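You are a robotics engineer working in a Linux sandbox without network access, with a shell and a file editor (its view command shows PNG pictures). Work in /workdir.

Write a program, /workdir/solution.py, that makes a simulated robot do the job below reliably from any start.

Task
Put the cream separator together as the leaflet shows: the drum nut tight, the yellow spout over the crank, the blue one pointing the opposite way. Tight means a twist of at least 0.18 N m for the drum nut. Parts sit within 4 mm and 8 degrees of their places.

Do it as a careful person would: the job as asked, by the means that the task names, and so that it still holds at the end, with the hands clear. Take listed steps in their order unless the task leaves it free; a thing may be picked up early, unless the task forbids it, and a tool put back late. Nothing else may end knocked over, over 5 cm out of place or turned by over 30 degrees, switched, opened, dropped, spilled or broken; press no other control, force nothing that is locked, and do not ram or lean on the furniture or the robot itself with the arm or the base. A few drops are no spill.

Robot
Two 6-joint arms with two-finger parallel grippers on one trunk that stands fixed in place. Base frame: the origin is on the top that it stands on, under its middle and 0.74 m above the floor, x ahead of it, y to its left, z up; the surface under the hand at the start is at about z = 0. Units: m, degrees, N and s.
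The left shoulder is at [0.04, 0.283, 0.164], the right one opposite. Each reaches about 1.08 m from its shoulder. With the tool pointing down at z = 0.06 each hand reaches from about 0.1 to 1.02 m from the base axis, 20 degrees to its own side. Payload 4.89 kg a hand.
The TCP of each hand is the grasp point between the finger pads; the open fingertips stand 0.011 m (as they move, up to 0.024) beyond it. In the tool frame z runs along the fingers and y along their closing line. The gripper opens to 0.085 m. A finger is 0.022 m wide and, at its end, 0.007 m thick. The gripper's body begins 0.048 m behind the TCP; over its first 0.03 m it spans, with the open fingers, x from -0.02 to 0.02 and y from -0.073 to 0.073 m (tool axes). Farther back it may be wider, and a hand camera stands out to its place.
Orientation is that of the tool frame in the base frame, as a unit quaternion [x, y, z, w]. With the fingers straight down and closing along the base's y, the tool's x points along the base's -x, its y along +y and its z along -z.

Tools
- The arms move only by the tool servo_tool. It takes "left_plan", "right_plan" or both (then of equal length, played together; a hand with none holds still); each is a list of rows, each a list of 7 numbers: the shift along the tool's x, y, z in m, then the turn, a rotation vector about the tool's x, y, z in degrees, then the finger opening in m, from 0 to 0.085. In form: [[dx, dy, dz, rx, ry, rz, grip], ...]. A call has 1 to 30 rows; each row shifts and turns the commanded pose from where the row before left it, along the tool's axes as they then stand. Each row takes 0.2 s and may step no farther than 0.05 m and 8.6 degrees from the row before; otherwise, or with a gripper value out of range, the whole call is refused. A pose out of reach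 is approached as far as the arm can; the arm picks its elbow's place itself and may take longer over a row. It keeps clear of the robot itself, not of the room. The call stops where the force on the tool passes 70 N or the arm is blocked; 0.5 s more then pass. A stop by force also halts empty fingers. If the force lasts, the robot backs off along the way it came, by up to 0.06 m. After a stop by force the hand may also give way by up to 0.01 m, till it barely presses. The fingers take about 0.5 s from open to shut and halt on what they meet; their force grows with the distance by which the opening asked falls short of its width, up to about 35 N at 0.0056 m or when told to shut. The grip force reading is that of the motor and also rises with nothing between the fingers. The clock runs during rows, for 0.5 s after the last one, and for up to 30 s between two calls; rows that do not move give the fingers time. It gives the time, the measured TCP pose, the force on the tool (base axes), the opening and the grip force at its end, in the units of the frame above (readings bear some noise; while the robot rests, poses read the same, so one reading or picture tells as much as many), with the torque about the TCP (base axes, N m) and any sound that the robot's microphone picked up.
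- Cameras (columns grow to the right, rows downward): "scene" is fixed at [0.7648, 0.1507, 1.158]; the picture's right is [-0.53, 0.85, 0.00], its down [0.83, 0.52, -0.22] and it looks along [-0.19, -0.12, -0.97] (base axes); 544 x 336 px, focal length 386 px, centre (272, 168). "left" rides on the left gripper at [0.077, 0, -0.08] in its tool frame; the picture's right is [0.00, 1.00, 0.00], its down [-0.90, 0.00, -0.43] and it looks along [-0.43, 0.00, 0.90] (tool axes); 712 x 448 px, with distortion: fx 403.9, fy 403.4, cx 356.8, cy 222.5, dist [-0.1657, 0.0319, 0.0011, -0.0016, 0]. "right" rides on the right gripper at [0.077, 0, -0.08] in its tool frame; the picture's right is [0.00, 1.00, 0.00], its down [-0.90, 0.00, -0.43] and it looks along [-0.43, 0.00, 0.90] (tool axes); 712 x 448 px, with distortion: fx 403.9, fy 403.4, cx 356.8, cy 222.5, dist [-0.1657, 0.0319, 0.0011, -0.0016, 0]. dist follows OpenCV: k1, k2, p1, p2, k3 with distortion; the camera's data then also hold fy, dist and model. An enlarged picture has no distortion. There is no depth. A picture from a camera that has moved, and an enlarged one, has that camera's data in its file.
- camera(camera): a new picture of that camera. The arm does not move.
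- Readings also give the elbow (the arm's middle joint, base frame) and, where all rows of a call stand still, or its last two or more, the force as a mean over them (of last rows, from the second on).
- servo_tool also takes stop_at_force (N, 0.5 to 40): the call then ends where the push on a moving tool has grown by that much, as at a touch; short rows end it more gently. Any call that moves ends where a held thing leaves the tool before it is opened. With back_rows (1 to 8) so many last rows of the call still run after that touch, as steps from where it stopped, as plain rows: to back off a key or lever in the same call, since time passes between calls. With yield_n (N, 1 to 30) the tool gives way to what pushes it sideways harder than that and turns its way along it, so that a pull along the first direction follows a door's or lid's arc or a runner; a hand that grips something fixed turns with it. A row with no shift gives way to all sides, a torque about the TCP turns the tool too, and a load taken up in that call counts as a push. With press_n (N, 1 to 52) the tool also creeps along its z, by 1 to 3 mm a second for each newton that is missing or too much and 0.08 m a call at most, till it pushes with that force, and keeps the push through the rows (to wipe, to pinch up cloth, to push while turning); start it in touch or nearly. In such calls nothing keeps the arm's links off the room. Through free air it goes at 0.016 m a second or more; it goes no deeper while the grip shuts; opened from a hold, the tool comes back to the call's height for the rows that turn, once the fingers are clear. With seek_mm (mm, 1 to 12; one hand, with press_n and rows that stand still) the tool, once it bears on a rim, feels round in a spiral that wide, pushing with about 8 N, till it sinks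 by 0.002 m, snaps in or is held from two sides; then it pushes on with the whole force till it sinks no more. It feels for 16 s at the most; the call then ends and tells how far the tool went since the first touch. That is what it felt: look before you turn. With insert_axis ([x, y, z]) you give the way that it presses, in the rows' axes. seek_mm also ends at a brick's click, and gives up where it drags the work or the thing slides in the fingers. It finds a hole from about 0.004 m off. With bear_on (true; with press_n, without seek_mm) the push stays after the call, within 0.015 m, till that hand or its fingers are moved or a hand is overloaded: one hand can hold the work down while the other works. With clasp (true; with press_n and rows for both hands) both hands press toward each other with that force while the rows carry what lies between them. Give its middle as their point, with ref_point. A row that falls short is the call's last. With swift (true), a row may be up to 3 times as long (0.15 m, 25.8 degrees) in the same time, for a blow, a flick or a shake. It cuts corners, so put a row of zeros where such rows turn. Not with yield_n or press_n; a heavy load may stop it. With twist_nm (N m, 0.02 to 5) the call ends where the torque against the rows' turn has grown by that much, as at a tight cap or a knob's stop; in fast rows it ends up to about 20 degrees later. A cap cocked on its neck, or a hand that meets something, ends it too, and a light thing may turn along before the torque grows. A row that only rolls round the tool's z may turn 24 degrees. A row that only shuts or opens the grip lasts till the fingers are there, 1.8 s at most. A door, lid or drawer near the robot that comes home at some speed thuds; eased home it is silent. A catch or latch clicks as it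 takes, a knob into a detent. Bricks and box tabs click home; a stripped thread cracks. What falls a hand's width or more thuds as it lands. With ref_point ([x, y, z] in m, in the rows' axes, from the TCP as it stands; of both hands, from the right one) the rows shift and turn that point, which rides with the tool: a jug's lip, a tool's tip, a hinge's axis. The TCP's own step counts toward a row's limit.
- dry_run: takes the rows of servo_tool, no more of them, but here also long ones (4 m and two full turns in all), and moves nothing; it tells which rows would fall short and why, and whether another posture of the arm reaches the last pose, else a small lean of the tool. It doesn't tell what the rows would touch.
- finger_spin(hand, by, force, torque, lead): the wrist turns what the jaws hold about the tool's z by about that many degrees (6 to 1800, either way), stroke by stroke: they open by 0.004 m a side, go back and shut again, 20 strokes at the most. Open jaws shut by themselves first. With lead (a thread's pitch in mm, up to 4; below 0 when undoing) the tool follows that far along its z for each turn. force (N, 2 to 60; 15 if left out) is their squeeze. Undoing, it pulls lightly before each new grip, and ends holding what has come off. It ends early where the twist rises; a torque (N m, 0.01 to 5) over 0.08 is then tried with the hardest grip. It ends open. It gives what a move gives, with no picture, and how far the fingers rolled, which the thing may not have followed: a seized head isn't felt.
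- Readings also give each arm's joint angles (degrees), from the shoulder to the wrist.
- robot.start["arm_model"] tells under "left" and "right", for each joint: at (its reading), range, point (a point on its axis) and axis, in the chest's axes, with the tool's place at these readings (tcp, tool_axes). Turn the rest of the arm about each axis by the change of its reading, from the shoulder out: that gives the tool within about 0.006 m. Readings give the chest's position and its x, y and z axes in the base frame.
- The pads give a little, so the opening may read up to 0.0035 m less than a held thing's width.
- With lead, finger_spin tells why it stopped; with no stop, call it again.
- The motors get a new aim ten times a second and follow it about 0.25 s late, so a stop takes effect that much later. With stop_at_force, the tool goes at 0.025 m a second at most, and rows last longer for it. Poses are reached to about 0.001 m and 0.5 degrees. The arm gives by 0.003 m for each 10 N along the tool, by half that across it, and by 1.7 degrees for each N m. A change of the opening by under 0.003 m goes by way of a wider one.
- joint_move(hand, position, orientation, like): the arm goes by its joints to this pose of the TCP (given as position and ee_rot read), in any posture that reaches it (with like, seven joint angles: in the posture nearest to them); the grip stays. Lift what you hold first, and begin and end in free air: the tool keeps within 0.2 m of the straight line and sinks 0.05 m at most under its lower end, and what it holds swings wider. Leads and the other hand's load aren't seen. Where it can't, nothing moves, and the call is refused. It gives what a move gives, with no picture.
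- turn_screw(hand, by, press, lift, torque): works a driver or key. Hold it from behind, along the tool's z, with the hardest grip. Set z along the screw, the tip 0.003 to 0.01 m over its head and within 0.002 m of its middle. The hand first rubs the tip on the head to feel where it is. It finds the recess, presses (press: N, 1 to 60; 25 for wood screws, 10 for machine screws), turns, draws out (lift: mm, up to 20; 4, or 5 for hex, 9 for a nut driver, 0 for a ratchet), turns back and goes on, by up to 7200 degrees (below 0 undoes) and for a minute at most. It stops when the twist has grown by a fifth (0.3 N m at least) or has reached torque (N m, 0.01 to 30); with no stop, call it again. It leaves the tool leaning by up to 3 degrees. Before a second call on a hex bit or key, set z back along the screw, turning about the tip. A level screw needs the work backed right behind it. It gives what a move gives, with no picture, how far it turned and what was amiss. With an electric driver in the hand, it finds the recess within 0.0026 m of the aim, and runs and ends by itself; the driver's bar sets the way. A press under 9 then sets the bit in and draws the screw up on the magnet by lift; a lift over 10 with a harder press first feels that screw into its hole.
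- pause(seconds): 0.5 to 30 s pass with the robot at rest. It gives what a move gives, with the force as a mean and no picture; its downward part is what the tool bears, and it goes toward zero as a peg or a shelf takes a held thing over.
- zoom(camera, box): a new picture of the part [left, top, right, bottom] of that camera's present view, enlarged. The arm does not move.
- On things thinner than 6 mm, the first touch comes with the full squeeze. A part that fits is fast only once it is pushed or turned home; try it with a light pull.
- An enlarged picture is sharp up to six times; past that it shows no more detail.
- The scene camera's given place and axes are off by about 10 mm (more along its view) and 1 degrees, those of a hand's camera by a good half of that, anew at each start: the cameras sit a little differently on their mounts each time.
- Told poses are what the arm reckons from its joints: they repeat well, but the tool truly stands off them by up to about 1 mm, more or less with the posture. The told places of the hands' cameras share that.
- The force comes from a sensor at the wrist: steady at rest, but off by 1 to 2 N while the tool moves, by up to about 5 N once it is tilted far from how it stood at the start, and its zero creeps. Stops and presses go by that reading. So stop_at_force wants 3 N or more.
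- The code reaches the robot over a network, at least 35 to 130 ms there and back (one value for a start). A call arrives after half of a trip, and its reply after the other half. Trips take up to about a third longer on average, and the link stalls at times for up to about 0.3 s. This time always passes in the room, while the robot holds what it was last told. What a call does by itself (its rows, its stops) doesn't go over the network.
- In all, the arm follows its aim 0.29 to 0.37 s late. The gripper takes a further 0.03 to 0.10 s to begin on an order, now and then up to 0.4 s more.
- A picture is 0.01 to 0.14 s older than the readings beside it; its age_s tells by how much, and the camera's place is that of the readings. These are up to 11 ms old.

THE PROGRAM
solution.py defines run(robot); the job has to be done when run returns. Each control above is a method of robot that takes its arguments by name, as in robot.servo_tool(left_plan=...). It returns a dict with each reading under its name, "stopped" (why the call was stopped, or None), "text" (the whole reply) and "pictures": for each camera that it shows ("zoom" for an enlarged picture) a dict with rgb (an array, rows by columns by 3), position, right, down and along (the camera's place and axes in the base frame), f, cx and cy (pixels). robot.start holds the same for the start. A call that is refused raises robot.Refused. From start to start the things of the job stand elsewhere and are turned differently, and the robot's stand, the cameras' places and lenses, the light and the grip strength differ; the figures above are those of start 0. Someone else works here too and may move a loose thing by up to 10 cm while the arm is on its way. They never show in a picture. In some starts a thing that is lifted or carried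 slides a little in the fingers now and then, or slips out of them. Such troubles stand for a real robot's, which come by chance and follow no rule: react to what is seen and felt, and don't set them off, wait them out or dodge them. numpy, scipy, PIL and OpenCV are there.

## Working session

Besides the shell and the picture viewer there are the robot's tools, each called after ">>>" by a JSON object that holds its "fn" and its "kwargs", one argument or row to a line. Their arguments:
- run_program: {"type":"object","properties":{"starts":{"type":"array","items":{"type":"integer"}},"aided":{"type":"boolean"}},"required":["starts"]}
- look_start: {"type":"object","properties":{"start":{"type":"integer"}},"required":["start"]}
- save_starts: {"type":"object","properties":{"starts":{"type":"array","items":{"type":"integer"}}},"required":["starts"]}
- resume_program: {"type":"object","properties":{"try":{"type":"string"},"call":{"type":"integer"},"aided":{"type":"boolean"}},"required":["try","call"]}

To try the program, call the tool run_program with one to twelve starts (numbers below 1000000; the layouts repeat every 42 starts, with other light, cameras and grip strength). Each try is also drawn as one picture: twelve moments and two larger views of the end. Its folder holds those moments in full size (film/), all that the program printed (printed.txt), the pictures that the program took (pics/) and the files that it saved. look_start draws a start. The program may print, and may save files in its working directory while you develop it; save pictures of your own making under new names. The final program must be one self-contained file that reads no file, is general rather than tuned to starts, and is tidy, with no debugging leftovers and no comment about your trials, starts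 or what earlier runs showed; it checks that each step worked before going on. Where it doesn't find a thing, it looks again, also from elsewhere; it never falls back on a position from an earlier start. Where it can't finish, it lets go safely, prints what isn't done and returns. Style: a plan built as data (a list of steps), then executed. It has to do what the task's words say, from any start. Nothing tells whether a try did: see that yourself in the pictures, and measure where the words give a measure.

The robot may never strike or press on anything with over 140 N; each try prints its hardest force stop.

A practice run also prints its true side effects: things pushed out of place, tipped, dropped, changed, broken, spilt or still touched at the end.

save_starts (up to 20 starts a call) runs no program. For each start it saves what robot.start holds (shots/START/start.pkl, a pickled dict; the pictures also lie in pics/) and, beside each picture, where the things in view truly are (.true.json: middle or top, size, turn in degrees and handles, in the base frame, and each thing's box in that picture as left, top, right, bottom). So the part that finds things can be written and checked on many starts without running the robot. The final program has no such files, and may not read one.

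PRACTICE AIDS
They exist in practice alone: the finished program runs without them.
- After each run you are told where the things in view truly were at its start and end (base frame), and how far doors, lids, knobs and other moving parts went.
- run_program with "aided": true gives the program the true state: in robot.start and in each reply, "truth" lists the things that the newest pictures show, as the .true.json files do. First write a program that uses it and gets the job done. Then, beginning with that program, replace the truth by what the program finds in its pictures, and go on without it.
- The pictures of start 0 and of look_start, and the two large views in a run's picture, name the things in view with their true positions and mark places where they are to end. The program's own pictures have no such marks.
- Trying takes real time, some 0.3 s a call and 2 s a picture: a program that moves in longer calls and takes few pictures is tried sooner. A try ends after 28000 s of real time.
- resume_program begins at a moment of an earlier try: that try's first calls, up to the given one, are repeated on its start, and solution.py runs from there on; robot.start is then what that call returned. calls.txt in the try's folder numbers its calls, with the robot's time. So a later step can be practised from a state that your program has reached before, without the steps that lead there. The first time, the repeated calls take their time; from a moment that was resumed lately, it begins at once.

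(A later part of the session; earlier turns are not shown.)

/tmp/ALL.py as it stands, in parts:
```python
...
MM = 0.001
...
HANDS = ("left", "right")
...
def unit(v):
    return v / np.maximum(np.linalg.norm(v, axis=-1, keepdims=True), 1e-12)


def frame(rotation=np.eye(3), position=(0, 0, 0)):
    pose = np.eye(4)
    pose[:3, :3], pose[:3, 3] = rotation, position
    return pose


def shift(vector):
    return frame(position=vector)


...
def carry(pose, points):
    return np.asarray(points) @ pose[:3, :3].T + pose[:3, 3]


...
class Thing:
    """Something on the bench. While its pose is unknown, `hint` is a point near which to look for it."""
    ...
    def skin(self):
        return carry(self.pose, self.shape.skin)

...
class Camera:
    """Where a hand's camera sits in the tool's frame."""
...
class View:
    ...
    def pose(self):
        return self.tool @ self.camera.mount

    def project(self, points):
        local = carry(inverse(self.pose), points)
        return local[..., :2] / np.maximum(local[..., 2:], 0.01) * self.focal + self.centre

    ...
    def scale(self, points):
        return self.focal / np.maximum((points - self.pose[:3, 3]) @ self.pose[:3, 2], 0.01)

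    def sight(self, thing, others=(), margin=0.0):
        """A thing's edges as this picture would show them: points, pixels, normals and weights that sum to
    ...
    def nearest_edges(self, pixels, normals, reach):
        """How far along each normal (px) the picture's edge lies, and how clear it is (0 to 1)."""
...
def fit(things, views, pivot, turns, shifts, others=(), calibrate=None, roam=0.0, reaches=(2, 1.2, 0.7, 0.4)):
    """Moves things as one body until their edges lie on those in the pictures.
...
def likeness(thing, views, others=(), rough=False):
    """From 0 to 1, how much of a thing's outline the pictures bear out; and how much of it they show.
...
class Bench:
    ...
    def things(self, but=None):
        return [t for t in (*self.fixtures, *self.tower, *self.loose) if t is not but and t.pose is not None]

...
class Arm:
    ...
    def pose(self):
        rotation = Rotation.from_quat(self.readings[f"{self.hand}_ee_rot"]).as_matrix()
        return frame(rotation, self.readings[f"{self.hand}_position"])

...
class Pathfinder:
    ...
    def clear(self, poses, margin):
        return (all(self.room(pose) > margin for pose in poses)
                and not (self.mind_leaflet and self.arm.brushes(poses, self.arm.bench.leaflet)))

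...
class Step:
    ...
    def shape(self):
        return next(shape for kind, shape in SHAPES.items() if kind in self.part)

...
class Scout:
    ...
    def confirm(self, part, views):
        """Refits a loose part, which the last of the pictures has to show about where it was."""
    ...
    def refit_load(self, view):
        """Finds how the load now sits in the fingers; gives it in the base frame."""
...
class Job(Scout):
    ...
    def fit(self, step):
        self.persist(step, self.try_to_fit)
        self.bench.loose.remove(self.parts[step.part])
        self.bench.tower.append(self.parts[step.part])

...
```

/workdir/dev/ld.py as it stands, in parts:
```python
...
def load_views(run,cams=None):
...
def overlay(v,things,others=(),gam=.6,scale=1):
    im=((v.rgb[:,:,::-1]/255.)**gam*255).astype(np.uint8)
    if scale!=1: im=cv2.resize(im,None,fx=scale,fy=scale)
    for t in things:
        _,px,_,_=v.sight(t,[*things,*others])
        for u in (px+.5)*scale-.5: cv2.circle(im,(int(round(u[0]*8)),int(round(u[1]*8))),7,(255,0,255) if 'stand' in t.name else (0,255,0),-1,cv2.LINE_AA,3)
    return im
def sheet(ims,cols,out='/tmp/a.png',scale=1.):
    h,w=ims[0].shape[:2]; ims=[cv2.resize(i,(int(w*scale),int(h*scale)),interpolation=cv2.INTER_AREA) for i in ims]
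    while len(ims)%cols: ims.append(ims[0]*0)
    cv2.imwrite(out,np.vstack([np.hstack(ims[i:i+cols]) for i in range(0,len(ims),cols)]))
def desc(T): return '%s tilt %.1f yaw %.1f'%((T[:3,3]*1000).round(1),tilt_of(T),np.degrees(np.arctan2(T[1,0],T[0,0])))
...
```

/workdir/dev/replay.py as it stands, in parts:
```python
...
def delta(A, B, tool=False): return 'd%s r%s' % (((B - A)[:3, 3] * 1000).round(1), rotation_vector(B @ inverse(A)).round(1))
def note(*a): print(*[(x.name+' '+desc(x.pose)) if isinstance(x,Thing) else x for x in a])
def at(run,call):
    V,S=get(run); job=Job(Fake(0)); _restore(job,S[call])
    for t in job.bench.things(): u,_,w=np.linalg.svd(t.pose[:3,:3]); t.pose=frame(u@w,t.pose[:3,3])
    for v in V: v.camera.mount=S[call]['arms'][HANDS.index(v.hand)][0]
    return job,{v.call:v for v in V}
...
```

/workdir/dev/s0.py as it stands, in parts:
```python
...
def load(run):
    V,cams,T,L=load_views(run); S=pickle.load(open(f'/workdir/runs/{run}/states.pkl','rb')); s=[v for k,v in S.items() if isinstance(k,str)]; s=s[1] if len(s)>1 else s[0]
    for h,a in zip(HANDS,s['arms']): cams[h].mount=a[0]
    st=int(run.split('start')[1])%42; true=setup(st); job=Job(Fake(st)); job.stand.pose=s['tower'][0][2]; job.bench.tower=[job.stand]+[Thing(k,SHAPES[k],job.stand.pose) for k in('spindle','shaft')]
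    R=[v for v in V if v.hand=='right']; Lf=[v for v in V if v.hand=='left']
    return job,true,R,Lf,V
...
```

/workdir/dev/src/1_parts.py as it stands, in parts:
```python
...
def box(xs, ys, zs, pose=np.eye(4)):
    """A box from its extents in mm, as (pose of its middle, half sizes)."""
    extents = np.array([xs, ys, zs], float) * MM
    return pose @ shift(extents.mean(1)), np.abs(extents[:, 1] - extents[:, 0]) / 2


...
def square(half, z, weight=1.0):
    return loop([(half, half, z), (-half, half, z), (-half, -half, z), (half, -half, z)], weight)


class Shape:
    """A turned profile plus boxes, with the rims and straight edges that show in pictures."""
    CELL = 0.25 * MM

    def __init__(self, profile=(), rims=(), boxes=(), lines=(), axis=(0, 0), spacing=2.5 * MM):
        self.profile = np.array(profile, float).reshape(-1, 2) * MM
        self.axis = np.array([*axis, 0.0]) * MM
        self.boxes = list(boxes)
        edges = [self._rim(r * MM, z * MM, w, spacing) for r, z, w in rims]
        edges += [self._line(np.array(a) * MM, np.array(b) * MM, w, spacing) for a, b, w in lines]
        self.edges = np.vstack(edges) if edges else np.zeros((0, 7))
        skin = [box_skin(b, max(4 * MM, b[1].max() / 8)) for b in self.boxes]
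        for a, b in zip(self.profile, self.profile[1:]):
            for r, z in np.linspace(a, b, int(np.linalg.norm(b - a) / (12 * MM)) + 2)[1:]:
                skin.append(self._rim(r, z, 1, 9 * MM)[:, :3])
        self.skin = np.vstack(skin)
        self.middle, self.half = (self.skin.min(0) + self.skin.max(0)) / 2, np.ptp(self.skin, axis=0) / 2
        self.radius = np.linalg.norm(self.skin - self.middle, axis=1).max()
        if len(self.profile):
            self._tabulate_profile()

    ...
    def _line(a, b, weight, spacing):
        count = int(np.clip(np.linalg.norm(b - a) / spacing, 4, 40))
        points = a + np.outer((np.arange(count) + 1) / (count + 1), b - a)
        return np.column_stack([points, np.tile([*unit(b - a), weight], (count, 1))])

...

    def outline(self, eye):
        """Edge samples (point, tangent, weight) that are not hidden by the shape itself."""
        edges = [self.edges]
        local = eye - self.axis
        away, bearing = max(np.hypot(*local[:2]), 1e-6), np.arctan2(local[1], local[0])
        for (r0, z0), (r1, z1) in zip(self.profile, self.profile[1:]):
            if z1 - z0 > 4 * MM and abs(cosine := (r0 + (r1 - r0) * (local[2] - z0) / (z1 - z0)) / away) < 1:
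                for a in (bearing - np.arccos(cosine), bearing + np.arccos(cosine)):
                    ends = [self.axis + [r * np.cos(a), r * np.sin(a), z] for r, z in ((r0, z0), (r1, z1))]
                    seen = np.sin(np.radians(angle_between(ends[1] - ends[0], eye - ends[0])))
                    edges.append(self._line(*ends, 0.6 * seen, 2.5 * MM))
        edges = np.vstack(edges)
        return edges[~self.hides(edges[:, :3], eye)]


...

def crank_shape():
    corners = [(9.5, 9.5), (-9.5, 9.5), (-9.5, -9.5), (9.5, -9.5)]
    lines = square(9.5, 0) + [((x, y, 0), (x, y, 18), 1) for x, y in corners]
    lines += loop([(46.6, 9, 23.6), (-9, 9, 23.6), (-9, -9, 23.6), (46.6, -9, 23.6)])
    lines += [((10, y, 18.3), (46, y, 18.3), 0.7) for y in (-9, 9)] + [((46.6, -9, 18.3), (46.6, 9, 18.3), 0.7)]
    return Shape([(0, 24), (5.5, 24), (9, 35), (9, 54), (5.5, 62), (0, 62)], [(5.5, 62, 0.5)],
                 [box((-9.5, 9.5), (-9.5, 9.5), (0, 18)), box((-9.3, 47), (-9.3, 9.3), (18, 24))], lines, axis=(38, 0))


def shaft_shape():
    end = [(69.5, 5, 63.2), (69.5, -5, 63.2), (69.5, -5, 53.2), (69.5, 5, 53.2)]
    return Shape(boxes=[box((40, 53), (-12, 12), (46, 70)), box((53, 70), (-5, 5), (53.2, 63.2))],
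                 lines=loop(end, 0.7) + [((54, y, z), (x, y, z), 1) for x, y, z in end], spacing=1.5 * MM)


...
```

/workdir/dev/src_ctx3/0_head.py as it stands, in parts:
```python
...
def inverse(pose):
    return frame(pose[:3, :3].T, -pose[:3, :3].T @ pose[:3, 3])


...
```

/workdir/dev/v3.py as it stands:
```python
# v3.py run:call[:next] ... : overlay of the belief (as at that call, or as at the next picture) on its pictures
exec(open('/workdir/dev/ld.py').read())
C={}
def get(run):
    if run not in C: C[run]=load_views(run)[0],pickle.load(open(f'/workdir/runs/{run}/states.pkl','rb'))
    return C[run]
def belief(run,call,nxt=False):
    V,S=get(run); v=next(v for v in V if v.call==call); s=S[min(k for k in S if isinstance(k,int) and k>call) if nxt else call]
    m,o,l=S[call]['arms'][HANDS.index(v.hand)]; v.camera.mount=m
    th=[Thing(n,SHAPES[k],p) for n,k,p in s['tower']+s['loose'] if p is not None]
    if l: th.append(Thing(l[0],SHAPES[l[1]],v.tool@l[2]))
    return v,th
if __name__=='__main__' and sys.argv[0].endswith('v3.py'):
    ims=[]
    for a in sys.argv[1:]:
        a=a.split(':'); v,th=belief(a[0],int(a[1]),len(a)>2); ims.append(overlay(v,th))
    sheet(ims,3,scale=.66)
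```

View /tmp/a.png

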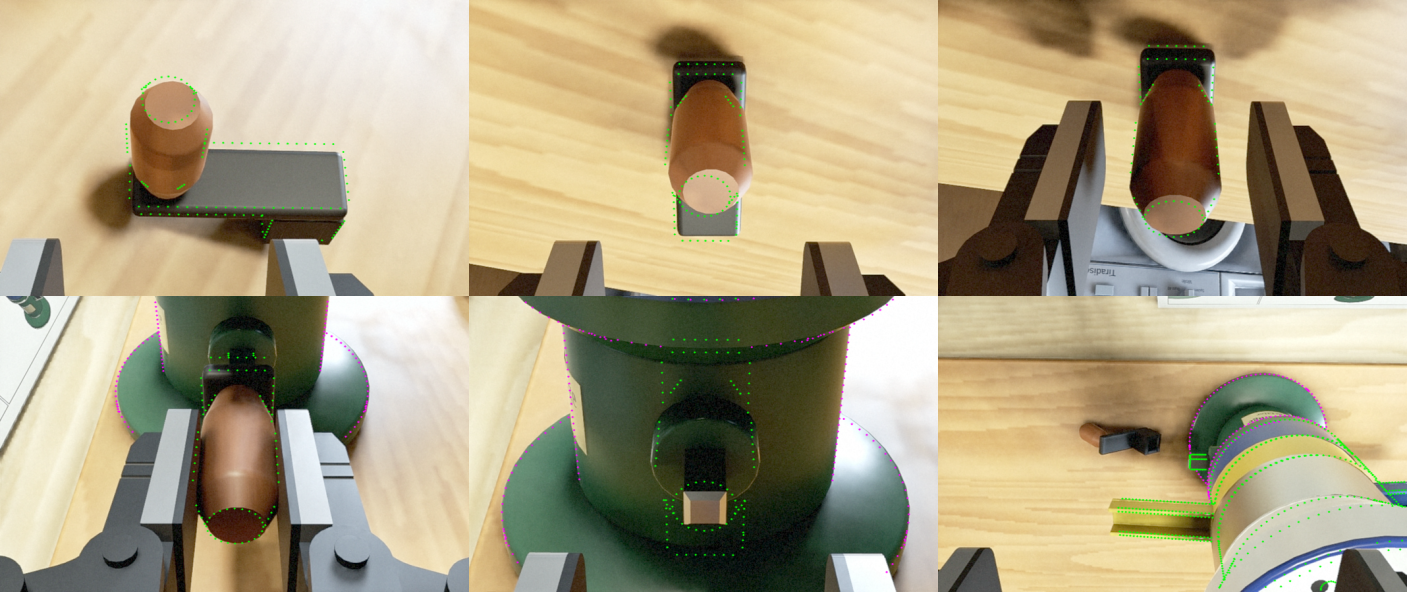

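```bash
cd /workdir; cat dev/ld.py; cat > /tmp/e.py <<'E'
exec(open('/workdir/dev/replay.py').read().split("if __name__=='__main__':\n    job")[0])
L=pickle.load(open('runs/016_start1/log.pkl','rb'))
for i in range(253,264):
    n,kw,r=L[i]
    if n!='zoom': print(i,n,len(kw.get('right_plan',[])),np.array(r['right_position'])*1000,r['right_contact_force'],r['right_wrist_torque'],r['right_finger_gap'],r['stopped'])
job,V=at('016_start1',253); c=job.parts['crank']; O=job.bench.things(but=c)
S=get('016_start1')[1]
for k in (188,190,250,253): print(k,[desc(p) for n,_,p in S[k]['loose'] if n=='crank'])
for vs in ([188],[250],[253],[250,253],[188,250,253]):
    g=c.at(c.pose)
    for _ in range(3): fit([g],[V[k] for k in vs],g.pose@shift(g.shape.middle),(6,6,6),(3,3,3),[],reaches=(2.5,2,1.2,.7,.4))
    print(vs,desc(g.pose),[round(likeness(g,[V[k]])[0],2) for k in (188,250,253)],'low',g.skin[:,2].min())
r=L[255][2]; T=frame(Rotation.from_quat(r['right_ee_rot']).as_matrix(),r['right_position'])
true=inverse(T)@g.pose
print('true load',true.round(4)); 
for k in (259,264): print(k,S[k]['arms'][1][2] and delta(true,S[k]['arms'][1][2][2]))
v=V[259]; h=c.at(v.tool@true); print(likeness(h,[v]))
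sheet([overlay(V[188],[g]),overlay(V[253],[g]),overlay(v,[h]+job.bench.tower[:3])],3,scale=.66)
E
python3 /tmp/e.py; grep -n "crank\|SETBACK" runs/016_start6/notes.txt | cut -c1-170
```

```text
# loads the sources into this namespace + dev helpers
import glob,pickle,sys,time
exec(compile('\n'.join(open(f).read() for f in sorted(glob.glob('/workdir/dev/src/*.py'))),'ALL','exec'))
open('/tmp/ALL.py','w').write('\n'.join(open(f).read() for f in sorted(glob.glob('/workdir/dev/src/*.py'))))
np.set_printoptions(precision=2,suppress=True,linewidth=200)
def load_views(run,cams=None):
    L=pickle.load(open(f'/workdir/runs/{run}/log.pkl','rb')); cams=cams or {h:Camera() for h in HANDS}; last={}; V=[]; T={}
    for i,(n,k,r) in enumerate(L):
        if 'left_position' in r: last=r
        if n=='zoom' and k['camera'] in HANDS:
            p=dict(r['pictures']['zoom']); p['rgb']=cv2.imdecode(p['png'],1); h=k['camera']
            v=View(p,cams[h],last[h+'_position'],last[h+'_finger_gap']); v.hand=h; v.call=i; v.truth=r.get('truth'); V.append(v)
        for t in r.get('truth') or []:
            T.setdefault(t['name']+(' %.2f'%t['centre'][1] if t['name']=='cone disc' else ''),t)
    return V,cams,T,L
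def overlay(v,things,others=(),gam=.6,scale=1):
    im=((v.rgb[:,:,::-1]/255.)**gam*255).astype(np.uint8)
    if scale!=1: im=cv2.resize(im,None,fx=scale,fy=scale)
    for t in things:
        _,px,_,_=v.sight(t,[*things,*others])
        for u in (px+.5)*scale-.5: cv2.circle(im,(int(round(u[0]*8)),int(round(u[1]*8))),7,(255,0,255) if 'stand' in t.name else (0,255,0),-1,cv2.LINE_AA,3)
    return im
def sheet(ims,cols,out='/tmp/a.png',scale=1.):
    h,w=ims[0].shape[:2]; ims=[cv2.resize(i,(int(w*scale),int(h*scale)),interpolation=cv2.INTER_AREA) for i in ims]
    while len(ims)%cols: ims.append(ims[0]*0)
    cv2.imwrite(out,np.vstack([np.hstack(ims[i:i+cols]) for i in range(0,len(ims),cols)]))
def desc(T): return '%s tilt %.1f yaw %.1f'%((T[:3,3]*1000).round(1),tilt_of(T),np.degrees(np.arctan2(T[1,0],T[0,0])))
def note(*a): pass
254 servo_tool 5 [ 487.8 -189.8   57.7] [-0.1, -0.8, 2.0] [-0.02, 0.15, 0.0] 0.0324 None
255 servo_tool 1 [ 487.7 -189.9   57.7] [-0.1, -0.9, 2.2] [0.03, 0.15, 0.03] 0.0185 None
256 servo_tool 7 [ 487.8 -189.8   97.1] [-0.1, -0.6, -0.4] [-0.07, 0.04, -0.01] 0.0185 None
257 servo_tool 30 [ 429.9 -242.2  281.7] [-2.2, 0.5, -0.3] [-0.11, -0.11, -0.37] 0.0185 None
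258 servo_tool 11 [ 429.6 -192.2  113. ] [-2.1, 0.0, -1.1] [0.01, -0.13, -0.38] 0.0185 None
260 servo_tool 3 [ 430.5 -190.   110.2] [-2.0, -0.2, -0.6] [-0.05, -0.13, -0.36] 0.0185 None
261 servo_tool 20 [ 431.9 -143.2  111. ] [-1.8, 0.3, -1.0] [-0.01, -0.12, -0.33] 0.0185 stopped in row 19 (right hand): the force on the tool changed by as much as was asked; the commanded pose now lies on the row's line, as far along as the tool got
262 servo_tool 1 [ 431.9 -143.4  111. ] [-1.8, 0.3, -0.1] [-0.05, -0.13, -0.33] 0.0319 None
263 servo_tool 7 [ 430.3 -202.   122.6] [-2.1, 0.7, -0.6] [0.01, -0.11, -0.38] 0.0319 None
188 ['[ 545.9 -158.4   23.1] tilt 25.8 yaw -150.0']
190 ['[ 548.2 -157.    19.3] tilt 25.7 yaw -150.8']
250 ['[ 548.2 -157.    19.3] tilt 25.7 yaw -150.8']
253 ['[ 545.3 -158.    19. ] tilt 24.8 yaw -150.7']
[188] [ 550.5 -154.1   14.8] tilt 27.4 yaw -150.7 [np.float64(0.52), np.float64(0.04), np.float64(0.09)] low 0.008776121868523463
[250] [ 545.3 -158.    19. ] tilt 24.8 yaw -150.7 [np.float64(0.17), np.float64(0.63), np.float64(0.3)] low 0.014941874915927137
[253] [ 545.  -157.8   20.7] tilt 26.9 yaw -150.7 [np.float64(0.1), np.float64(0.37), np.float64(0.54)] low 0.015448327874808094
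[250, 253] [ 545.9 -157.6   18.9] tilt 25.5 yaw -151.0 [np.float64(0.17), np.float64(0.57), np.float64(0.44)] low 0.01482974831005211
[188, 250, 253] [ 548.4 -156.6   17.7] tilt 25.3 yaw -151.2 [np.float64(0.45), np.float64(0.53), np.float64(0.4)] low 0.013540779218120696
true load [[ 0.98 -0.   -0.18 -0.03]
 [-0.   -1.    0.01 -0.  ]
 [-0.18 -0.01 -0.98  0.07]
 [ 0.    0.    0.    1.  ]]
259 d[ 3.8  0.4 -5.2] r[-0.7 -0.3  0. ]
264 None
(np.float64(0.34378495226292294), np.float64(1.0))
18: 29  52s search crank False 0.58 crank [596.9 -68.7  23. ] t89.2 y89.4
85:143 307s SETBACK the hood left the fingers
106:182 383s SETBACK the nut has shifted too far in the fingers
132:223 622s ==== STEP lay ready crank
133:223 622s move crank True left 3.72 d [-0.   -0.87 -0.5 ] to [498.5 267.4  18.1] t25.6 y30.0
135:236 670s glance crank 0.63 d[-0.   0.4  2.3] r[-0.4  4.2  0.1]
136:239 675s glance crank 0.67 d[ 0.2 -0.  -0.3] r[ 0.  -1.8  0.1]
137:241 678s gripped crank 18.3
138:244 686s load crank [0.52 0.47] d[-1.3 -0.2  2.2] r[ 0.  -3.8 -0.9]
139:249 694s glance crank 0.53 d[-0.3  0.2 -0.6] r[-1.  -0.6  0. ]
180:308 810s ==== STEP fit crank
181:308 810s move crank True left 2.89 d [-0.34  0.   -0.94] to [482.9   6.6  72.5] t89.6 y-54.4
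182:310 815s glance crank 0.5 d[-1.1  0.4 -1.1] r[ 1.1  1.1 -1.2]
183:313 821s glance crank 0.47 d[1.9 1.3 3.3] r[ 0.3 -2.2  0. ]
184:315 824s gripped crank 18.3
185:316 826s SETBACK the crank left the fingers
186:323 838s search crank False 0.26 crank [345.4 145.   26.5] t90.0 y63.7
187:323 838s search crank True 0.52 crank [525.4 279.   18.8] t25.6 y36.8
188:323 838s move crank True left 2.89 d [-0.34  0.   -0.94] to [482.9   6.6  72.5] t89.6 y-54.4
189:325 851s glance crank 0.57 d[3.4 1.4 2.2] r[ 1.4 -2.4 -0. ]
190:328 856s glance crank 0.55 d[-1.9 -1.6 -0.2] r[-1.3  1.3  0.1]
191:330 859s gripped crank 18.3
192:334 870s load crank [0.53 0.47] d[-0.7 -0.2  0.4] r[ 0.4 -1.3  0.3]
194:336 874s push crank True out 17.0 [1.9, 1.2, 4.6]
195:339 878s load crank [0.53 0.58] d[ 3.4 -0.2  0.7] r[ 0.   5.1 -1.2]
197:341 880s load crank [0.63] d[ 0.1  0.3 -0.8] r[-0.6 -0.5 -0.2]
199:343 886s push crank True out -1.3 [2.6, -0.5, 4.8]
201:346 889s seated crank 0.45 d[-1.6  0.3  0.1] r[ 0.6  1.3 -0.3]
206:352 900s inspect crank [0.25 1.43] [1.81 3.25]
```

View /tmp/a.png

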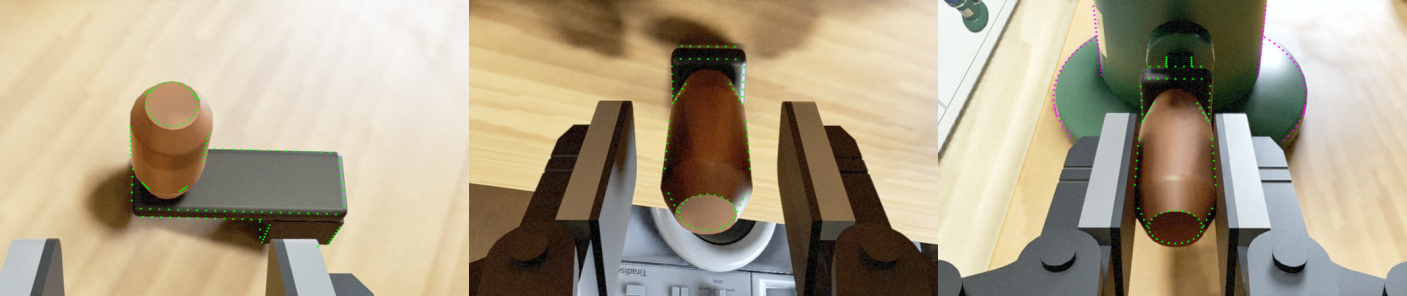

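```bash
cd /workdir; grep -n "glance crank\|load crank\|seated crank" runs/013_start*/notes.txt runs/015_start*/notes.txt | cut -c1-60 | awk '{print $1,$3,$5}' | tr '\n' ';'; cat > /tmp/e.py <<'E'
exec(open('/workdir/dev/v3.py').read().split("if __name__")[0])
ims=[]
for run,c in (('016_start6',236),('016_start6',239),('016_start1',188),('016_start6',249)):
    v,th=belief(run,c,True); th=[t for t in th if t.name=='crank']
    v,th0=belief(run,c); 
    th=th or [t for t in th0 if t.name=='crank']
    im=overlay(v,th,scale=2); p=v.project(th[0].middle)*2
    x,y=int(np.clip(p[0]-350,0,1424-700)),int(np.clip(p[1]-280,0,898-560)); ims.append(im[y:y+560,x:x+700])
sheet(ims,2)
E
python3 /tmp/e.py
```

```text
runs/015_start0/notes.txt:120:194 glance 0.51;runs/015_start0/notes.txt:121:197 glance 0.26;runs/015_start0/notes.txt:167:277 glance 0.02;runs/015_start0/notes.txt:172:286 glance 0.04;runs/015_start0/notes.txt:181:320 glance 0.64;runs/015_start0/notes.txt:182:323 glance 0.65;runs/015_start0/notes.txt:184:328 load [0.52;runs/015_start0/notes.txt:188:333 seated 0.56;runs/015_start8/notes.txt:151:236 glance 0.73;runs/015_start8/notes.txt:152:239 glance 0.79;runs/015_start8/notes.txt:154:245 load [0.6];runs/015_start8/notes.txt:158:250 seated 0.67;runs/015_start8/notes.txt:162:260 glance 0.32;runs/015_start8/notes.txt:163:263 glance 0.26;runs/015_start8/notes.txt:167:273 glance 0.31;runs/015_start8/notes.txt:168:276 glance 0.22;runs/015_start8/notes.txt:172:286 glance 0.3;runs/015_start8/notes.txt:176:295 glance 0.3;runs/015_start8/notes.txt:180:304 glance 0.3;runs/015_start8/notes.txt:181:307 glance 0.06;runs/015_start8/notes.txt:185:317 glance 0.27;runs/015_start8/notes.txt:189:326 glance 0.27;runs/015_start8/notes.txt:193:335 glance 0.32;runs/015_start8/notes.txt:194:338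 glance 0.28;
```

View /tmp/a.png

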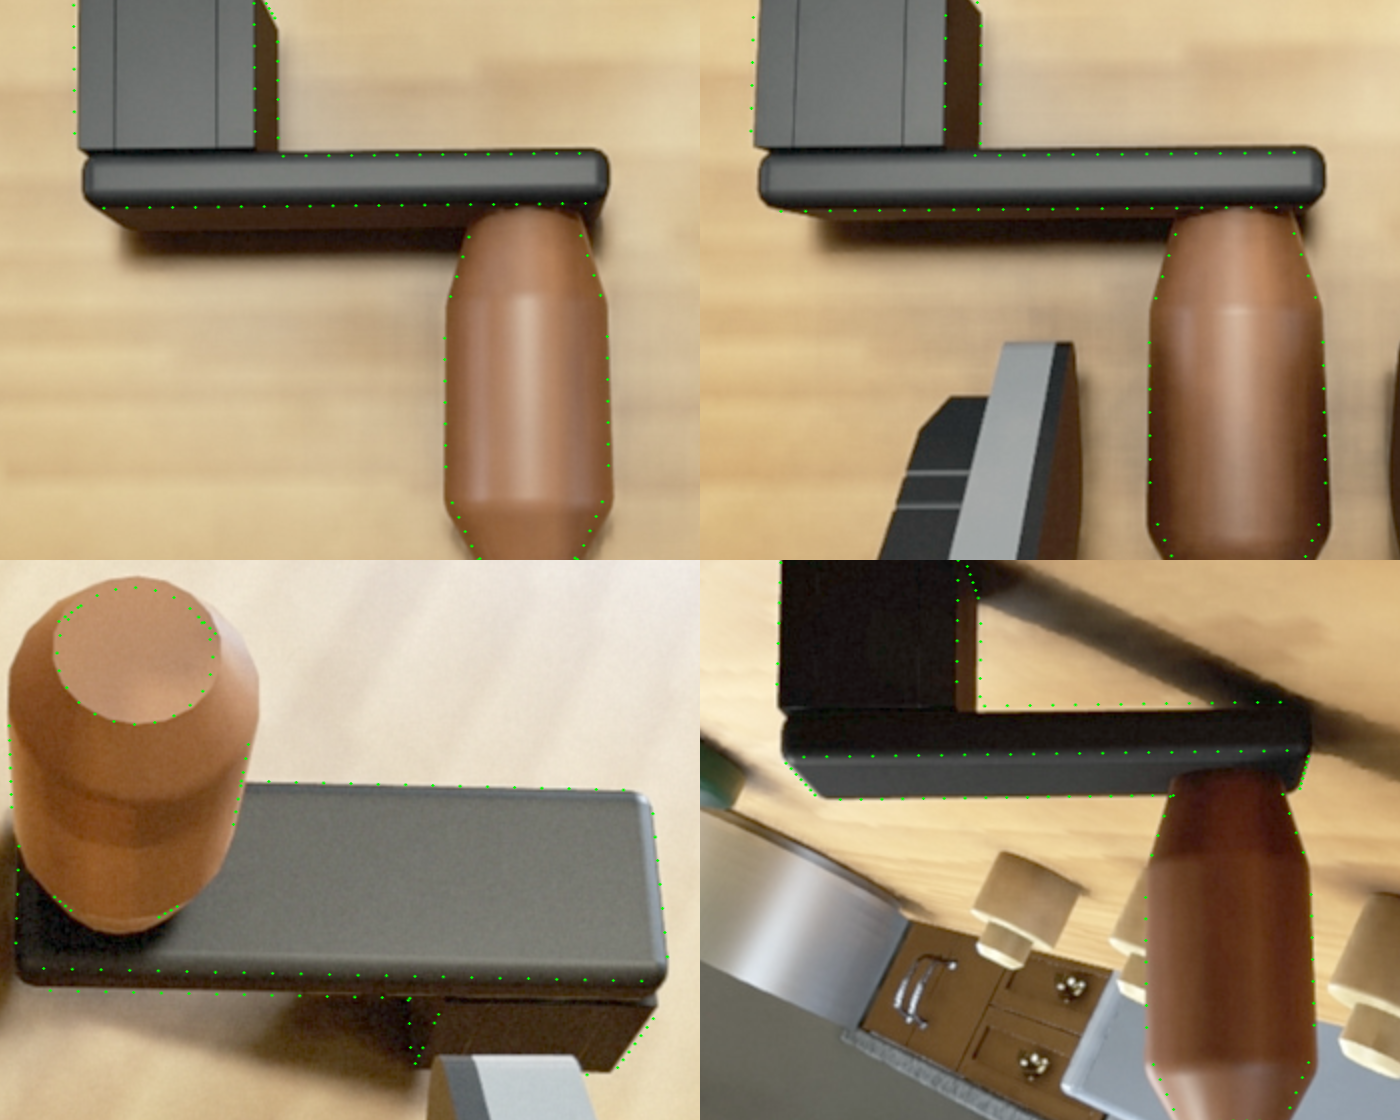

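```bash
cd /workdir; python3 - <<'E'
p='dev/src/1_parts.py'; s=open(p).read()
s=s.replace('''    """A turned profile plus boxes, with the rims and straight edges that show in pictures."""
    CELL = 0.25 * MM

    def __init__(self, profile=(), rims=(), boxes=(), lines=(), axis=(0, 0), spacing=2.5 * MM):''','''    """A turned profile plus boxes, with the rims and straight edges that show in pictures.
    With `rounding`, the last box has edges of that radius."""
    CELL = 0.25 * MM

    def __init__(self, profile=(), rims=(), boxes=(), lines=(), axis=(0, 0), spacing=2.5 * MM, rounding=0.0):''')
s=s.replace("        self.boxes = list(boxes)\n","        self.boxes, self.rounding = list(boxes), rounding\n")
s=s.replace('''    def outline(self, eye):
        """Edge samples (point, tangent, weight) that are not hidden by the shape itself."""
        edges = [self.edges]
''','''    def _rounded_contour(self, eye):
        pose, half = self.boxes[-1]
        inner, eye = half - self.rounding, carry(inverse(pose), eye)
        for along, first, second in product(range(3), (-1, 1), (-1, 1)):
            way, outward = np.eye(3)[along], np.roll([0, first, second], along)
            for normal in np.outer((-1, 1), unit(np.cross(way, eye - outward * inner))):
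                if (normal * outward >= 0).all():
                    ends = [outward * inner + self.rounding * normal + end * way * inner for end in (-1, 1)]
                    yield self._line(*carry(pose, ends), 1.0, 2 * MM)

    def outline(self, eye):
        """Edge samples (point, tangent, weight) that are not hidden by the shape itself."""
        edges = [self.edges, *(self._rounded_contour(eye) if self.rounding else ())]
''')
open(p,'w').write(s)
E
cat > dev/c1.py <<'E'
exec(open('/workdir/dev/v3.py').read().split("if __name__")[0])
P=dict(h=9.5,hz=18,x0=-9.3,x1=47,w=9.3,z1=24,rho=1.5,ax=38,r0=6,za=34,r=9,zb=56,r1=6,zt=62)
def shape(p):
    g=type('p',(),p); h=g.h
    corners=[(h,h),(-h,h),(-h,-h),(h,-h)]
    lines=square(h,0)+[((x,y,0),(x,y,g.hz),1) for x,y in corners]+square(5.5,0,.5)
    return Shape([(0,g.z1),(g.r0,g.z1),(g.r,g.za),(g.r,g.zb),(g.r1,g.zt),(0,g.zt)],[(g.r1,g.zt,1)],
      [box((-h,h),(-h,h),(0,g.hz)),box((g.x0,g.x1),(-g.w,g.w),(g.hz,g.z1))],lines,axis=(g.ax,0),rounding=g.rho*MM,spacing=1.5*MM)
G=[('016_start1',(174,177)),('016_start1',(188,250,253)),('016_start6',(236,239)),('016_start6',(249,310,313)),('016_start6',(325,328)),('015_start8',(236,239)),('015_start0',(320,323)),('015_start0',(194,197)),('015_start8',(250,)),('015_start0',(333,)),('016_start6',(346,))]
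groups=[]
for run,cs in G:
    vs=[]
    for c in cs:
        v,th=belief(run,c); v.camera=Camera(v.camera.mount.copy()); vs.append(v)
    t=[t for t in th if t.name=='crank'][0]; u,_,w=np.linalg.svd(t.pose[:3,:3]); groups.append([vs,frame(u@w,t.pose[:3,3]),[o for o in th if o.name!='crank']if len(cs)==1 else []])
C.clear()
def score(p,keep=False,reaches=(.8,.5)):
    sh=shape(p); tot=[]
    for g in groups:
        t=Thing('crank',sh,g[1]); fit([t],g[0],t.pose@shift(sh.middle),(6,6,6),(3,3,3),reaches=reaches)
        if keep: g[1]=t.pose
        s=[]
        for v in g[0]:
            pts,px,n,w=v.sight(t); o,c=v.nearest_edges(px,n,5); s.append((w*c*np.exp(-(o/(0.25*MM*v.scale(pts)))**2)).sum()/w.sum())
        tot.append(np.mean(s))
    return np.array(tot)
if __name__=='__main__':
  print(score(P,True,(3,2.5,2,1.2,.7,.4)))
  for sweep,step in enumerate((.4,.3,.2,.15)):
    for k in P:
        st=step*(3 if k in('za','zb') else 1)
        P[k]=round(max((P[k]-st,P[k],P[k]+st),key=lambda x:score({**P,k:x}).sum()),2)
    print(P,score(P,True,(1.2,.7,.4)),flush=True)
  sh=shape(P)
  for g in groups: t=Thing('c',sh,g[1]); print(desc(g[1]),'low %.1f'%(t.skin[:,2].min()*1000),[round(likeness(t,[v])[0],2) for v in g[0]])
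E
time python3 dev/c1.py
```

```text
bash:  5635 Killed                     python3 dev/c1.py

real	0m59.749s
user	0m8.984s
sys	0m20.694s
```

```bash
cd /workdir; python3 - <<'E'
p='dev/c1.py'; s=open(p).read()
s=s.replace("for run,cs in G:\n    vs=[]","for run,cs in G:\n    vs=[]; C[run]=load_views(run,calls=cs)[0],pickle.load(open(f'/workdir/runs/{run}/states.pkl','rb'))")
open(p,'w').write(s)
p='dev/ld.py'; s=open(p).read()
s=s.replace("def load_views(run,cams=None):","def load_views(run,cams=None,calls=None):").replace("if n=='zoom' and k['camera'] in HANDS:","if n=='zoom' and k['camera'] in HANDS and (calls is None or i in calls):")
open(p,'w').write(s)
E
free -m | head -2; time python3 dev/c1.py
```

```text
               total        used        free      shared  buff/cache   available
Mem:            3984         253        3832          13          47        3731
[0.65 0.68 0.74 0.75 0.87 0.85 0.74 0.63 0.71 0.74 0.62]
{'h': 9.5, 'hz': 18, 'x0': -8.9, 'x1': 46.6, 'w': 9.3, 'z1': 24, 'rho': 1.9, 'ax': 38, 'r0': 5.6, 'za': 34, 'r': 9.4, 'zb': 56, 'r1': 6, 'zt': 62} [0.81 0.63 0.77 0.79 0.82 0.83 0.74 0.71 0.73 0.7  0.62]
{'h': 9.5, 'hz': 18, 'x0': -9.2, 'x1': 46.6, 'w': 9.3, 'z1': 24, 'rho': 1.9, 'ax': 38, 'r0': 5.6, 'za': 34.9, 'r': 9.4, 'zb': 56, 'r1': 6, 'zt': 62} [0.81 0.63 0.76 0.76 0.9  0.83 0.74 0.69 0.74 0.7  0.66]
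{'h': 9.3, 'hz': 18, 'x0': -9.2, 'x1': 46.8, 'w': 9.3, 'z1': 24, 'rho': 1.9, 'ax': 37.8, 'r0': 5.6, 'za': 34.9, 'r': 9.2, 'zb': 56, 'r1': 6, 'zt': 62} [0.77 0.65 0.86 0.83 0.91 0.85 0.81 0.68 0.83 0.76 0.63]
{'h': 9.3, 'hz': 18, 'x0': -9.2, 'x1': 46.8, 'w': 9.3, 'z1': 24, 'rho': 1.9, 'ax': 37.8, 'r0': 5.75, 'za': 35.35, 'r': 9.2, 'zb': 56, 'r1': 6, 'zt': 62} [0.77 0.67 0.86 0.83 0.9  0.85 0.81 0.69 0.82 0.76 0.61]
[596.  -76.2  22.5] tilt 88.5 yaw 90.4 low 13.2 [np.float64(0.51), np.float64(0.49)]
[ 548.6 -156.1   18. ] tilt 25.7 yaw -151.1 low 13.9 [np.float64(0.65), np.float64(0.66), np.float64(0.41)]
[596.9 -68.2  24.3] tilt 90.2 yaw 89.7 low 14.7 [np.float64(0.76), np.float64(0.82)]
[498.4 268.4  17.7] tilt 25.4 yaw 29.3 low 13.7 [np.float64(0.65), np.float64(0.67), np.float64(0.6)]
[526.3 278.5  17.7] tilt 24.9 yaw 36.8 low 13.8 [np.float64(0.64), np.float64(0.55)]
[ 594.5 -120.    24. ] tilt 89.8 yaw 90.1 low 14.5 [np.float64(0.79), np.float64(0.85)]
[609.6 -79.7  24.5] tilt 90.2 yaw 89.4 low 14.7 [np.float64(0.69), np.float64(0.66)]
[610.5 -80.1  23.8] tilt 89.9 yaw 89.4 low 14.4 [np.float64(0.53), np.float64(0.48)]
[493.9 -49.7  72.3] tilt 92.8 yaw -5.8 low 61.9 [np.float64(0.7)]
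[496.2  -5.9  73.2] tilt 92.7 yaw 92.6 low 62.8 [np.float64(0.68)]
[481.7   8.3  71.6] tilt 90.9 yaw 46.8 low 61.9 [np.float64(0.38)]
real	0m32.592s
user	0m32.518s
sys	0m0.264s
```

```bash
cd /workdir; python3 - <<'E'
p='dev/src/1_parts.py'; s=open(p).read()
a=s.index('def crank_shape():'); b=s.index('def shaft_shape')
s=s[:a]+'''def crank_shape():
    lines = square(9.4, 0) + square(5.5, 0, 0.5) + [((x, y, 0), (x, y, 18), 1) for x, y in product((-9.4, 9.4), repeat=2)]
    return Shape([(0, 24), (5.8, 24), (9.2, 35), (9.2, 56), (6, 62), (0, 62)], [(6, 62, 1)],
                 [box((-9.4, 9.4), (-9.4, 9.4), (0, 18)), box((-9.2, 46.9), (-9.3, 9.3), (18, 24))], lines,
                 axis=(38, 0), spacing=1.5 * MM, rounding=1.8 * MM)


'''+s[b:]
open(p,'w').write(s)
p='dev/v3.py'; s=open(p).read()
s=s.replace('''def get(run):
    if run not in C: C[run]=load_views(run)[0],pickle.load(open(f'/workdir/runs/{run}/states.pkl','rb'))
    return C[run]''','''def get(run,calls=None):
    if calls is not None or run not in C: C.clear(); C[run]=load_views(run,calls=calls)[0],pickle.load(open(f'/workdir/runs/{run}/states.pkl','rb'))
    return C[run]''').replace("V,S=get(run); v=next(","V,S=get(run,[call]); v=next(")
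open(p,'w').write(s)
p='dev/replay.py'; s=open(p).read()
s=s.replace("def at(run,call):\n    V,S=get(run);","def at(run,call,calls=None):\n    V,S=get(run,calls or range(call-14,call+14));")
open(p,'w').write(s)
E
cat > /tmp/e.py <<'E'
exec(open('/workdir/dev/replay.py').read().split("if __name__=='__main__':\n    job")[0])
for run,gl,gr,ld in (('016_start1',(250,253),255,(259,)),('016_start6',(325,328),330,(334,339,341)),('015_start8',(236,239),241,(245,)),('015_start0',(320,323),324,(328,)),('016_start1',(174,177),179,(183,)),('016_start6',(236,239),241,(244,))):
    job,V=at(run,gl[0],[*gl,*ld]); L=pickle.load(open(f'runs/{run}/log.pkl','rb')); c=job.parts['crank']; h=job.arm.hand
    job.confirm(c,[V[gl[0]]]); job.confirm(c,[V[k] for k in gl]); print(run,desc(c.pose),c.skin[:,2].min())
    r=L[gr][2]; T=frame(Rotation.from_quat(r[h+'_ee_rot']).as_matrix(),r[h+'_position']); job.arm.load=c.at(inverse(T)@c.pose); c.pose=None
    for k in ld:
        job.arm.readings.update([x[2] for x in L[:k] if x[0]=='servo_tool'][-1]); job.refit_load(V[k])
    print('   hub in tool',job.arm.load.pose[:3,3]*1000)
E
python3 /tmp/e.py
```

```text
glance crank 0.82 d[-1.   0.4 -0.8] r[-0.5 -0.2 -0.1]
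glance crank 0.75 d[-0.2 -0.1  0.1] r[-0.1  0.  -0.1]
016_start1 [ 547.1 -156.7   18.7] tilt 25.6 yaw -150.8 0.01460107545099765
load crank [0.65] d[-1.   1.1  1.4] r[-0.2  0.2 -1.2]
   hub in tool [-33.41   1.54  72.78]
glance crank 0.59 d[ 0.5 -0.9 -0.2] r[-0.4 -0.3  0.3]
glance crank 0.78 d[-0.  -0.  -0.1] r[-0. -0. -0.]
016_start6 [525.8 278.1  18.6] tilt 25.6 yaw 36.8 0.014504365934731922
load crank [0.7] d[-0.   0.2  1. ] r[-0.3  0.7 -0.6]
load crank [0.64] d[ 1.4 -0.7  1.5] r[ 0.8  0.3 -0.2]
load crank [0.65] d[-0.3  0.2  0.5] r[-0.5 -0.1 -0.2]
   hub in tool [21.48 -0.54 77.34]
glance crank 0.8 d[-0.2  0.1  0.4] r[0.4 0.6 0.2]
glance crank 0.86 d[0.  0.  0.2] r[-0.1  0.1  0. ]
015_start8 [ 594.5 -120.1   23.7] tilt 89.6 yaw 90.1 0.0141383986116771
load crank [0.66] d[ 0.5 -0.4 -1. ] r[-0.3  1.4  0. ]
   hub in tool [ 42.63 -37.49  32.67]
glance crank 0.69 d[-0.2  0.1  0.5] r[ 0.6  1.2 -0.1]
glance crank 0.66 d[ 0.  -0.  -0.2] r[-0.  -0.1 -0. ]
015_start0 [609.6 -79.8  24.1] tilt 90.0 yaw 89.3 0.014429610001829848
load crank [0.6] d[-0.3 -0.   0.6] r[-0.3 -0.4 -0.3]
   hub in tool [ 42.87 -38.04  25.26]
glance crank 0.56 d[-1.9 -1.4  0.1] r[-1.5  0.1  0.9]
glance crank 0.54 d[2.1 0.7 0.7] r[ 0.2 -0.6 -0.8]
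016_start1 [595.4 -75.3  23.8] tilt 88.5 yaw 89.3 0.013494609507715402
load crank [0.74] d[-0.5  0.2  0.1] r[ 1.4 -1.  -0.4]
   hub in tool [-35.95  38.2   52.13]
glance crank 0.76 d[-0.1  0.4  0.9] r[-0.1  1.   0.2]
glance crank 0.83 d[-0. -0. -0.] r[-0.  -0.2 -0. ]
016_start6 [596.8 -68.3  23.9] tilt 90.0 yaw 89.6 0.0143749470343874
load crank [0.65] d[-0.1  0.1 -0.1] r[ 0.4  0.1 -0.6]
   hub in tool [ 38.49 -38.15  46.5 ]
```

```bash
cd /workdir; sed -n '80,131p;200,220p' runs/016_start6/notes.txt | grep -v TEXT | cut -c1-150; sed -n 1,30p runs/016_start6/printed.txt
```

```text
136 294s ==== STEP fit hood
136 294s move hood True left 0.29 d [ 0.  0. -1.] to [481.8 -47.3 137.6] t0.2 y-40.5
138 298s glance hood 0.83 d[-0.6 -0.   0.4] r[ 0.  -0.1 -0. ]
141 303s glance hood 0.79 d[ 0.1 -0.  -0.4] r[-0.  0.  0.]
142 305s gripped hood 56.7
143 307s SETBACK the hood left the fingers
151 320s search hood False 0.73 hood [367.9 115.9  14.4] t0.2 y-0.0
151 320s move hood True left 0.29 d [ 0.  0. -1.] to [481.8 -47.3 137.6] t0.2 y-40.5
153 322s glance hood 0.82 d[ 0.2  0.1 -0. ] r[ 0.  -0.2 -0. ]
156 328s glance hood 0.81 d[-0.1 -0.  -0. ] r[-0.  0.  0.]
158 331s gripped hood 56.7
161 336s load hood [0.66] d[0.2 0.3 0.2] r[-0.1 -0.2  0. ]
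161 336s tower drum base [0.57 0.55] all 0.46 of 3.16 d[-0.3 -0.2  0. ] r[-0.  -0.3 -0. ]
163 343s push hood True out 4.9 [-0.3, 1.0, -1.3]
166 348s load hood [0.64] d[-0.  -0.1 -0. ] r[ 0.1 -0.1 -0. ]
166 348s tower drum base [0.56 0.55] all 0.44 of 3.17 d[0.3 0.1 0.1] r[-0.1 -0.2  0. ]
168 356s push hood True out 0.6 [0.3, 0.2, -0.3]
171 359s tower drum base [0.61 0.53] all 0.65 of 1.02 d[-0.1  0.   0. ] r[ 0.1  0.5 -0. ]
171 359s seated hood 0.74 d[-0.2  0.1  0.8] r[ 0.1  0.2 -0. ]
171 359s ==== STEP fit nut
171 359s move nut True right 0.45 d [ 0.  0. -1.] to [481.9 -47.4 193.8] t0.3 y29.5
174 368s glance nut 0.35 d[ 1.   0.2 -1.5] r[ 0.3  0.5 -0.2]
177 374s glance nut 0.31 d[ 0.4 -0.1  1.1] r[-0.5  0.3  0.4]
179 377s gripped nut 27.3
182 383s load nut [0.49 0.46] d[-0.7  1.1  0.3] r[-1.4 -6.2 -0. ]
182 383s tower drum base [0.2  0.21] all 0.46 of 1.15 d[ 0.4 -0.6 -0.2] r[-0.2  0.1  0. ]
182 383s SETBACK the nut has shifted too far in the fingers
185 389s load nut [0.41 0.36] d[-0.2 -0.   0.2] r[ 0.6 -0.3  0.1]
190 397s glance nut 0.6 d[-0.5  0.2  0.6] r[ 0.   0.1 -0. ]
190 397s move nut True right 0.11 d [ 0.  0. -1.] to [482.4 -47.9 193.6] t0.3 y29.5
192 399s glance nut 0.49 d[-0.2  0.2  0.3] r[ 0.5  0.2 -0. ]
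195 404s glance nut 0.43 d[-0.  -0.2  0. ] r[-0.2 -0.   0. ]
197 407s gripped nut 27.3
200 413s load nut [0.45 0.4 ] d[-0.6  0.5  0.2] r[-0.1 -0.8  0. ]
200 413s tower drum base [0.46 0.27] all 0.55 of 1.27 d[ 0.1  0.2 -0. ] r[-0.2 -0.1  0. ]
202 417s push nut True out 13.7 [-0.2, 0.5, 0.2]
203 481s spin 1050.0 [482.9 -48.3 217. ]
204 541s spin 900.0 [482.2 -47.5 213.1]
205 588s call finger_spin the twist at the wrist rose to the torque asked for [0.2, 0.1, -0.2]
205 588s spin 412.0 [481.9 -47.9 211.4]
208 592s tower drum base [0.71 0.21] all 0.44 of 0.92 d[-0.3 -0.1  0.2] r[ 0.3  0.2 -0. ]
208 592s seated nut 0.52 d[-0.2  0.7  0.8] r[0.2 0.5 0. ]
208 592s ==== STEP fit blue spout
208 592s move blue spout True right 0.61 d [ 0.  0. -1.] to [482.  -48.5 114.2] t0.5 y-90.5
210 597s glance blue spout 0.72 d[ 0.7 -0.1  0.2] r[ 0.2 -0.2  0. ]
213 602s glance blue spout 0.7 d[ 0.1 -0.1  0.1] r[-0.2 -0.2  0.1]
215 604s gripped blue spout 22.0
218 611s load blue spout [0.65] d[-0.2  0.1 -0. ] r[ 0.1  0.  -0.1]
218 611s tower stand [0.72 0.73] all 0.61 of 2.44 d[ 0.3  0.5 -0. ] r[ 0.1  0.  -0. ]
220 618s push blue spout True out 0.7 [0.3, 0.1, 0.8]
223 622s tower stand [0. 0.] all 0.56 of 1.60 d[ 0.3 -0.1 -0.3] r[-0.  0. -0.]
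223 622s seated blue spout 0.64 d[-0.2  0.3  0.4] r[-0.   0.2  0.1]
346 889s tower shaft [0. 0.] all 0.42 of 1.11 d[-0.2 -0.   0. ] r[ 0. -0. -0.]
346 889s seated crank 0.45 d[-1.6  0.3  0.1] r[ 0.6  1.3 -0.3]
346 889s ==== STEP inspect
352 900s inspect blue spout [0.56 0.71] [1.43 0.77]
352 900s inspect yellow spout [0.47 0.78] [0.63 1.07]
352 900s inspect bowl [0.65 2.63] [2.32 0.44]
352 900s inspect crank [0.25 1.43] [1.81 3.25]
352 900s ==== STEP empty hands
354 905s ==== STEP put leaflet back
354 905s ==== STEP stand clear
Setback: the hood left the fingers.
Setback: the nut has shifted too far in the fingers.
Setback: the crank left the fingers.
The cream separator is put together.
REAL 1802 s, in calls 1679 s
```

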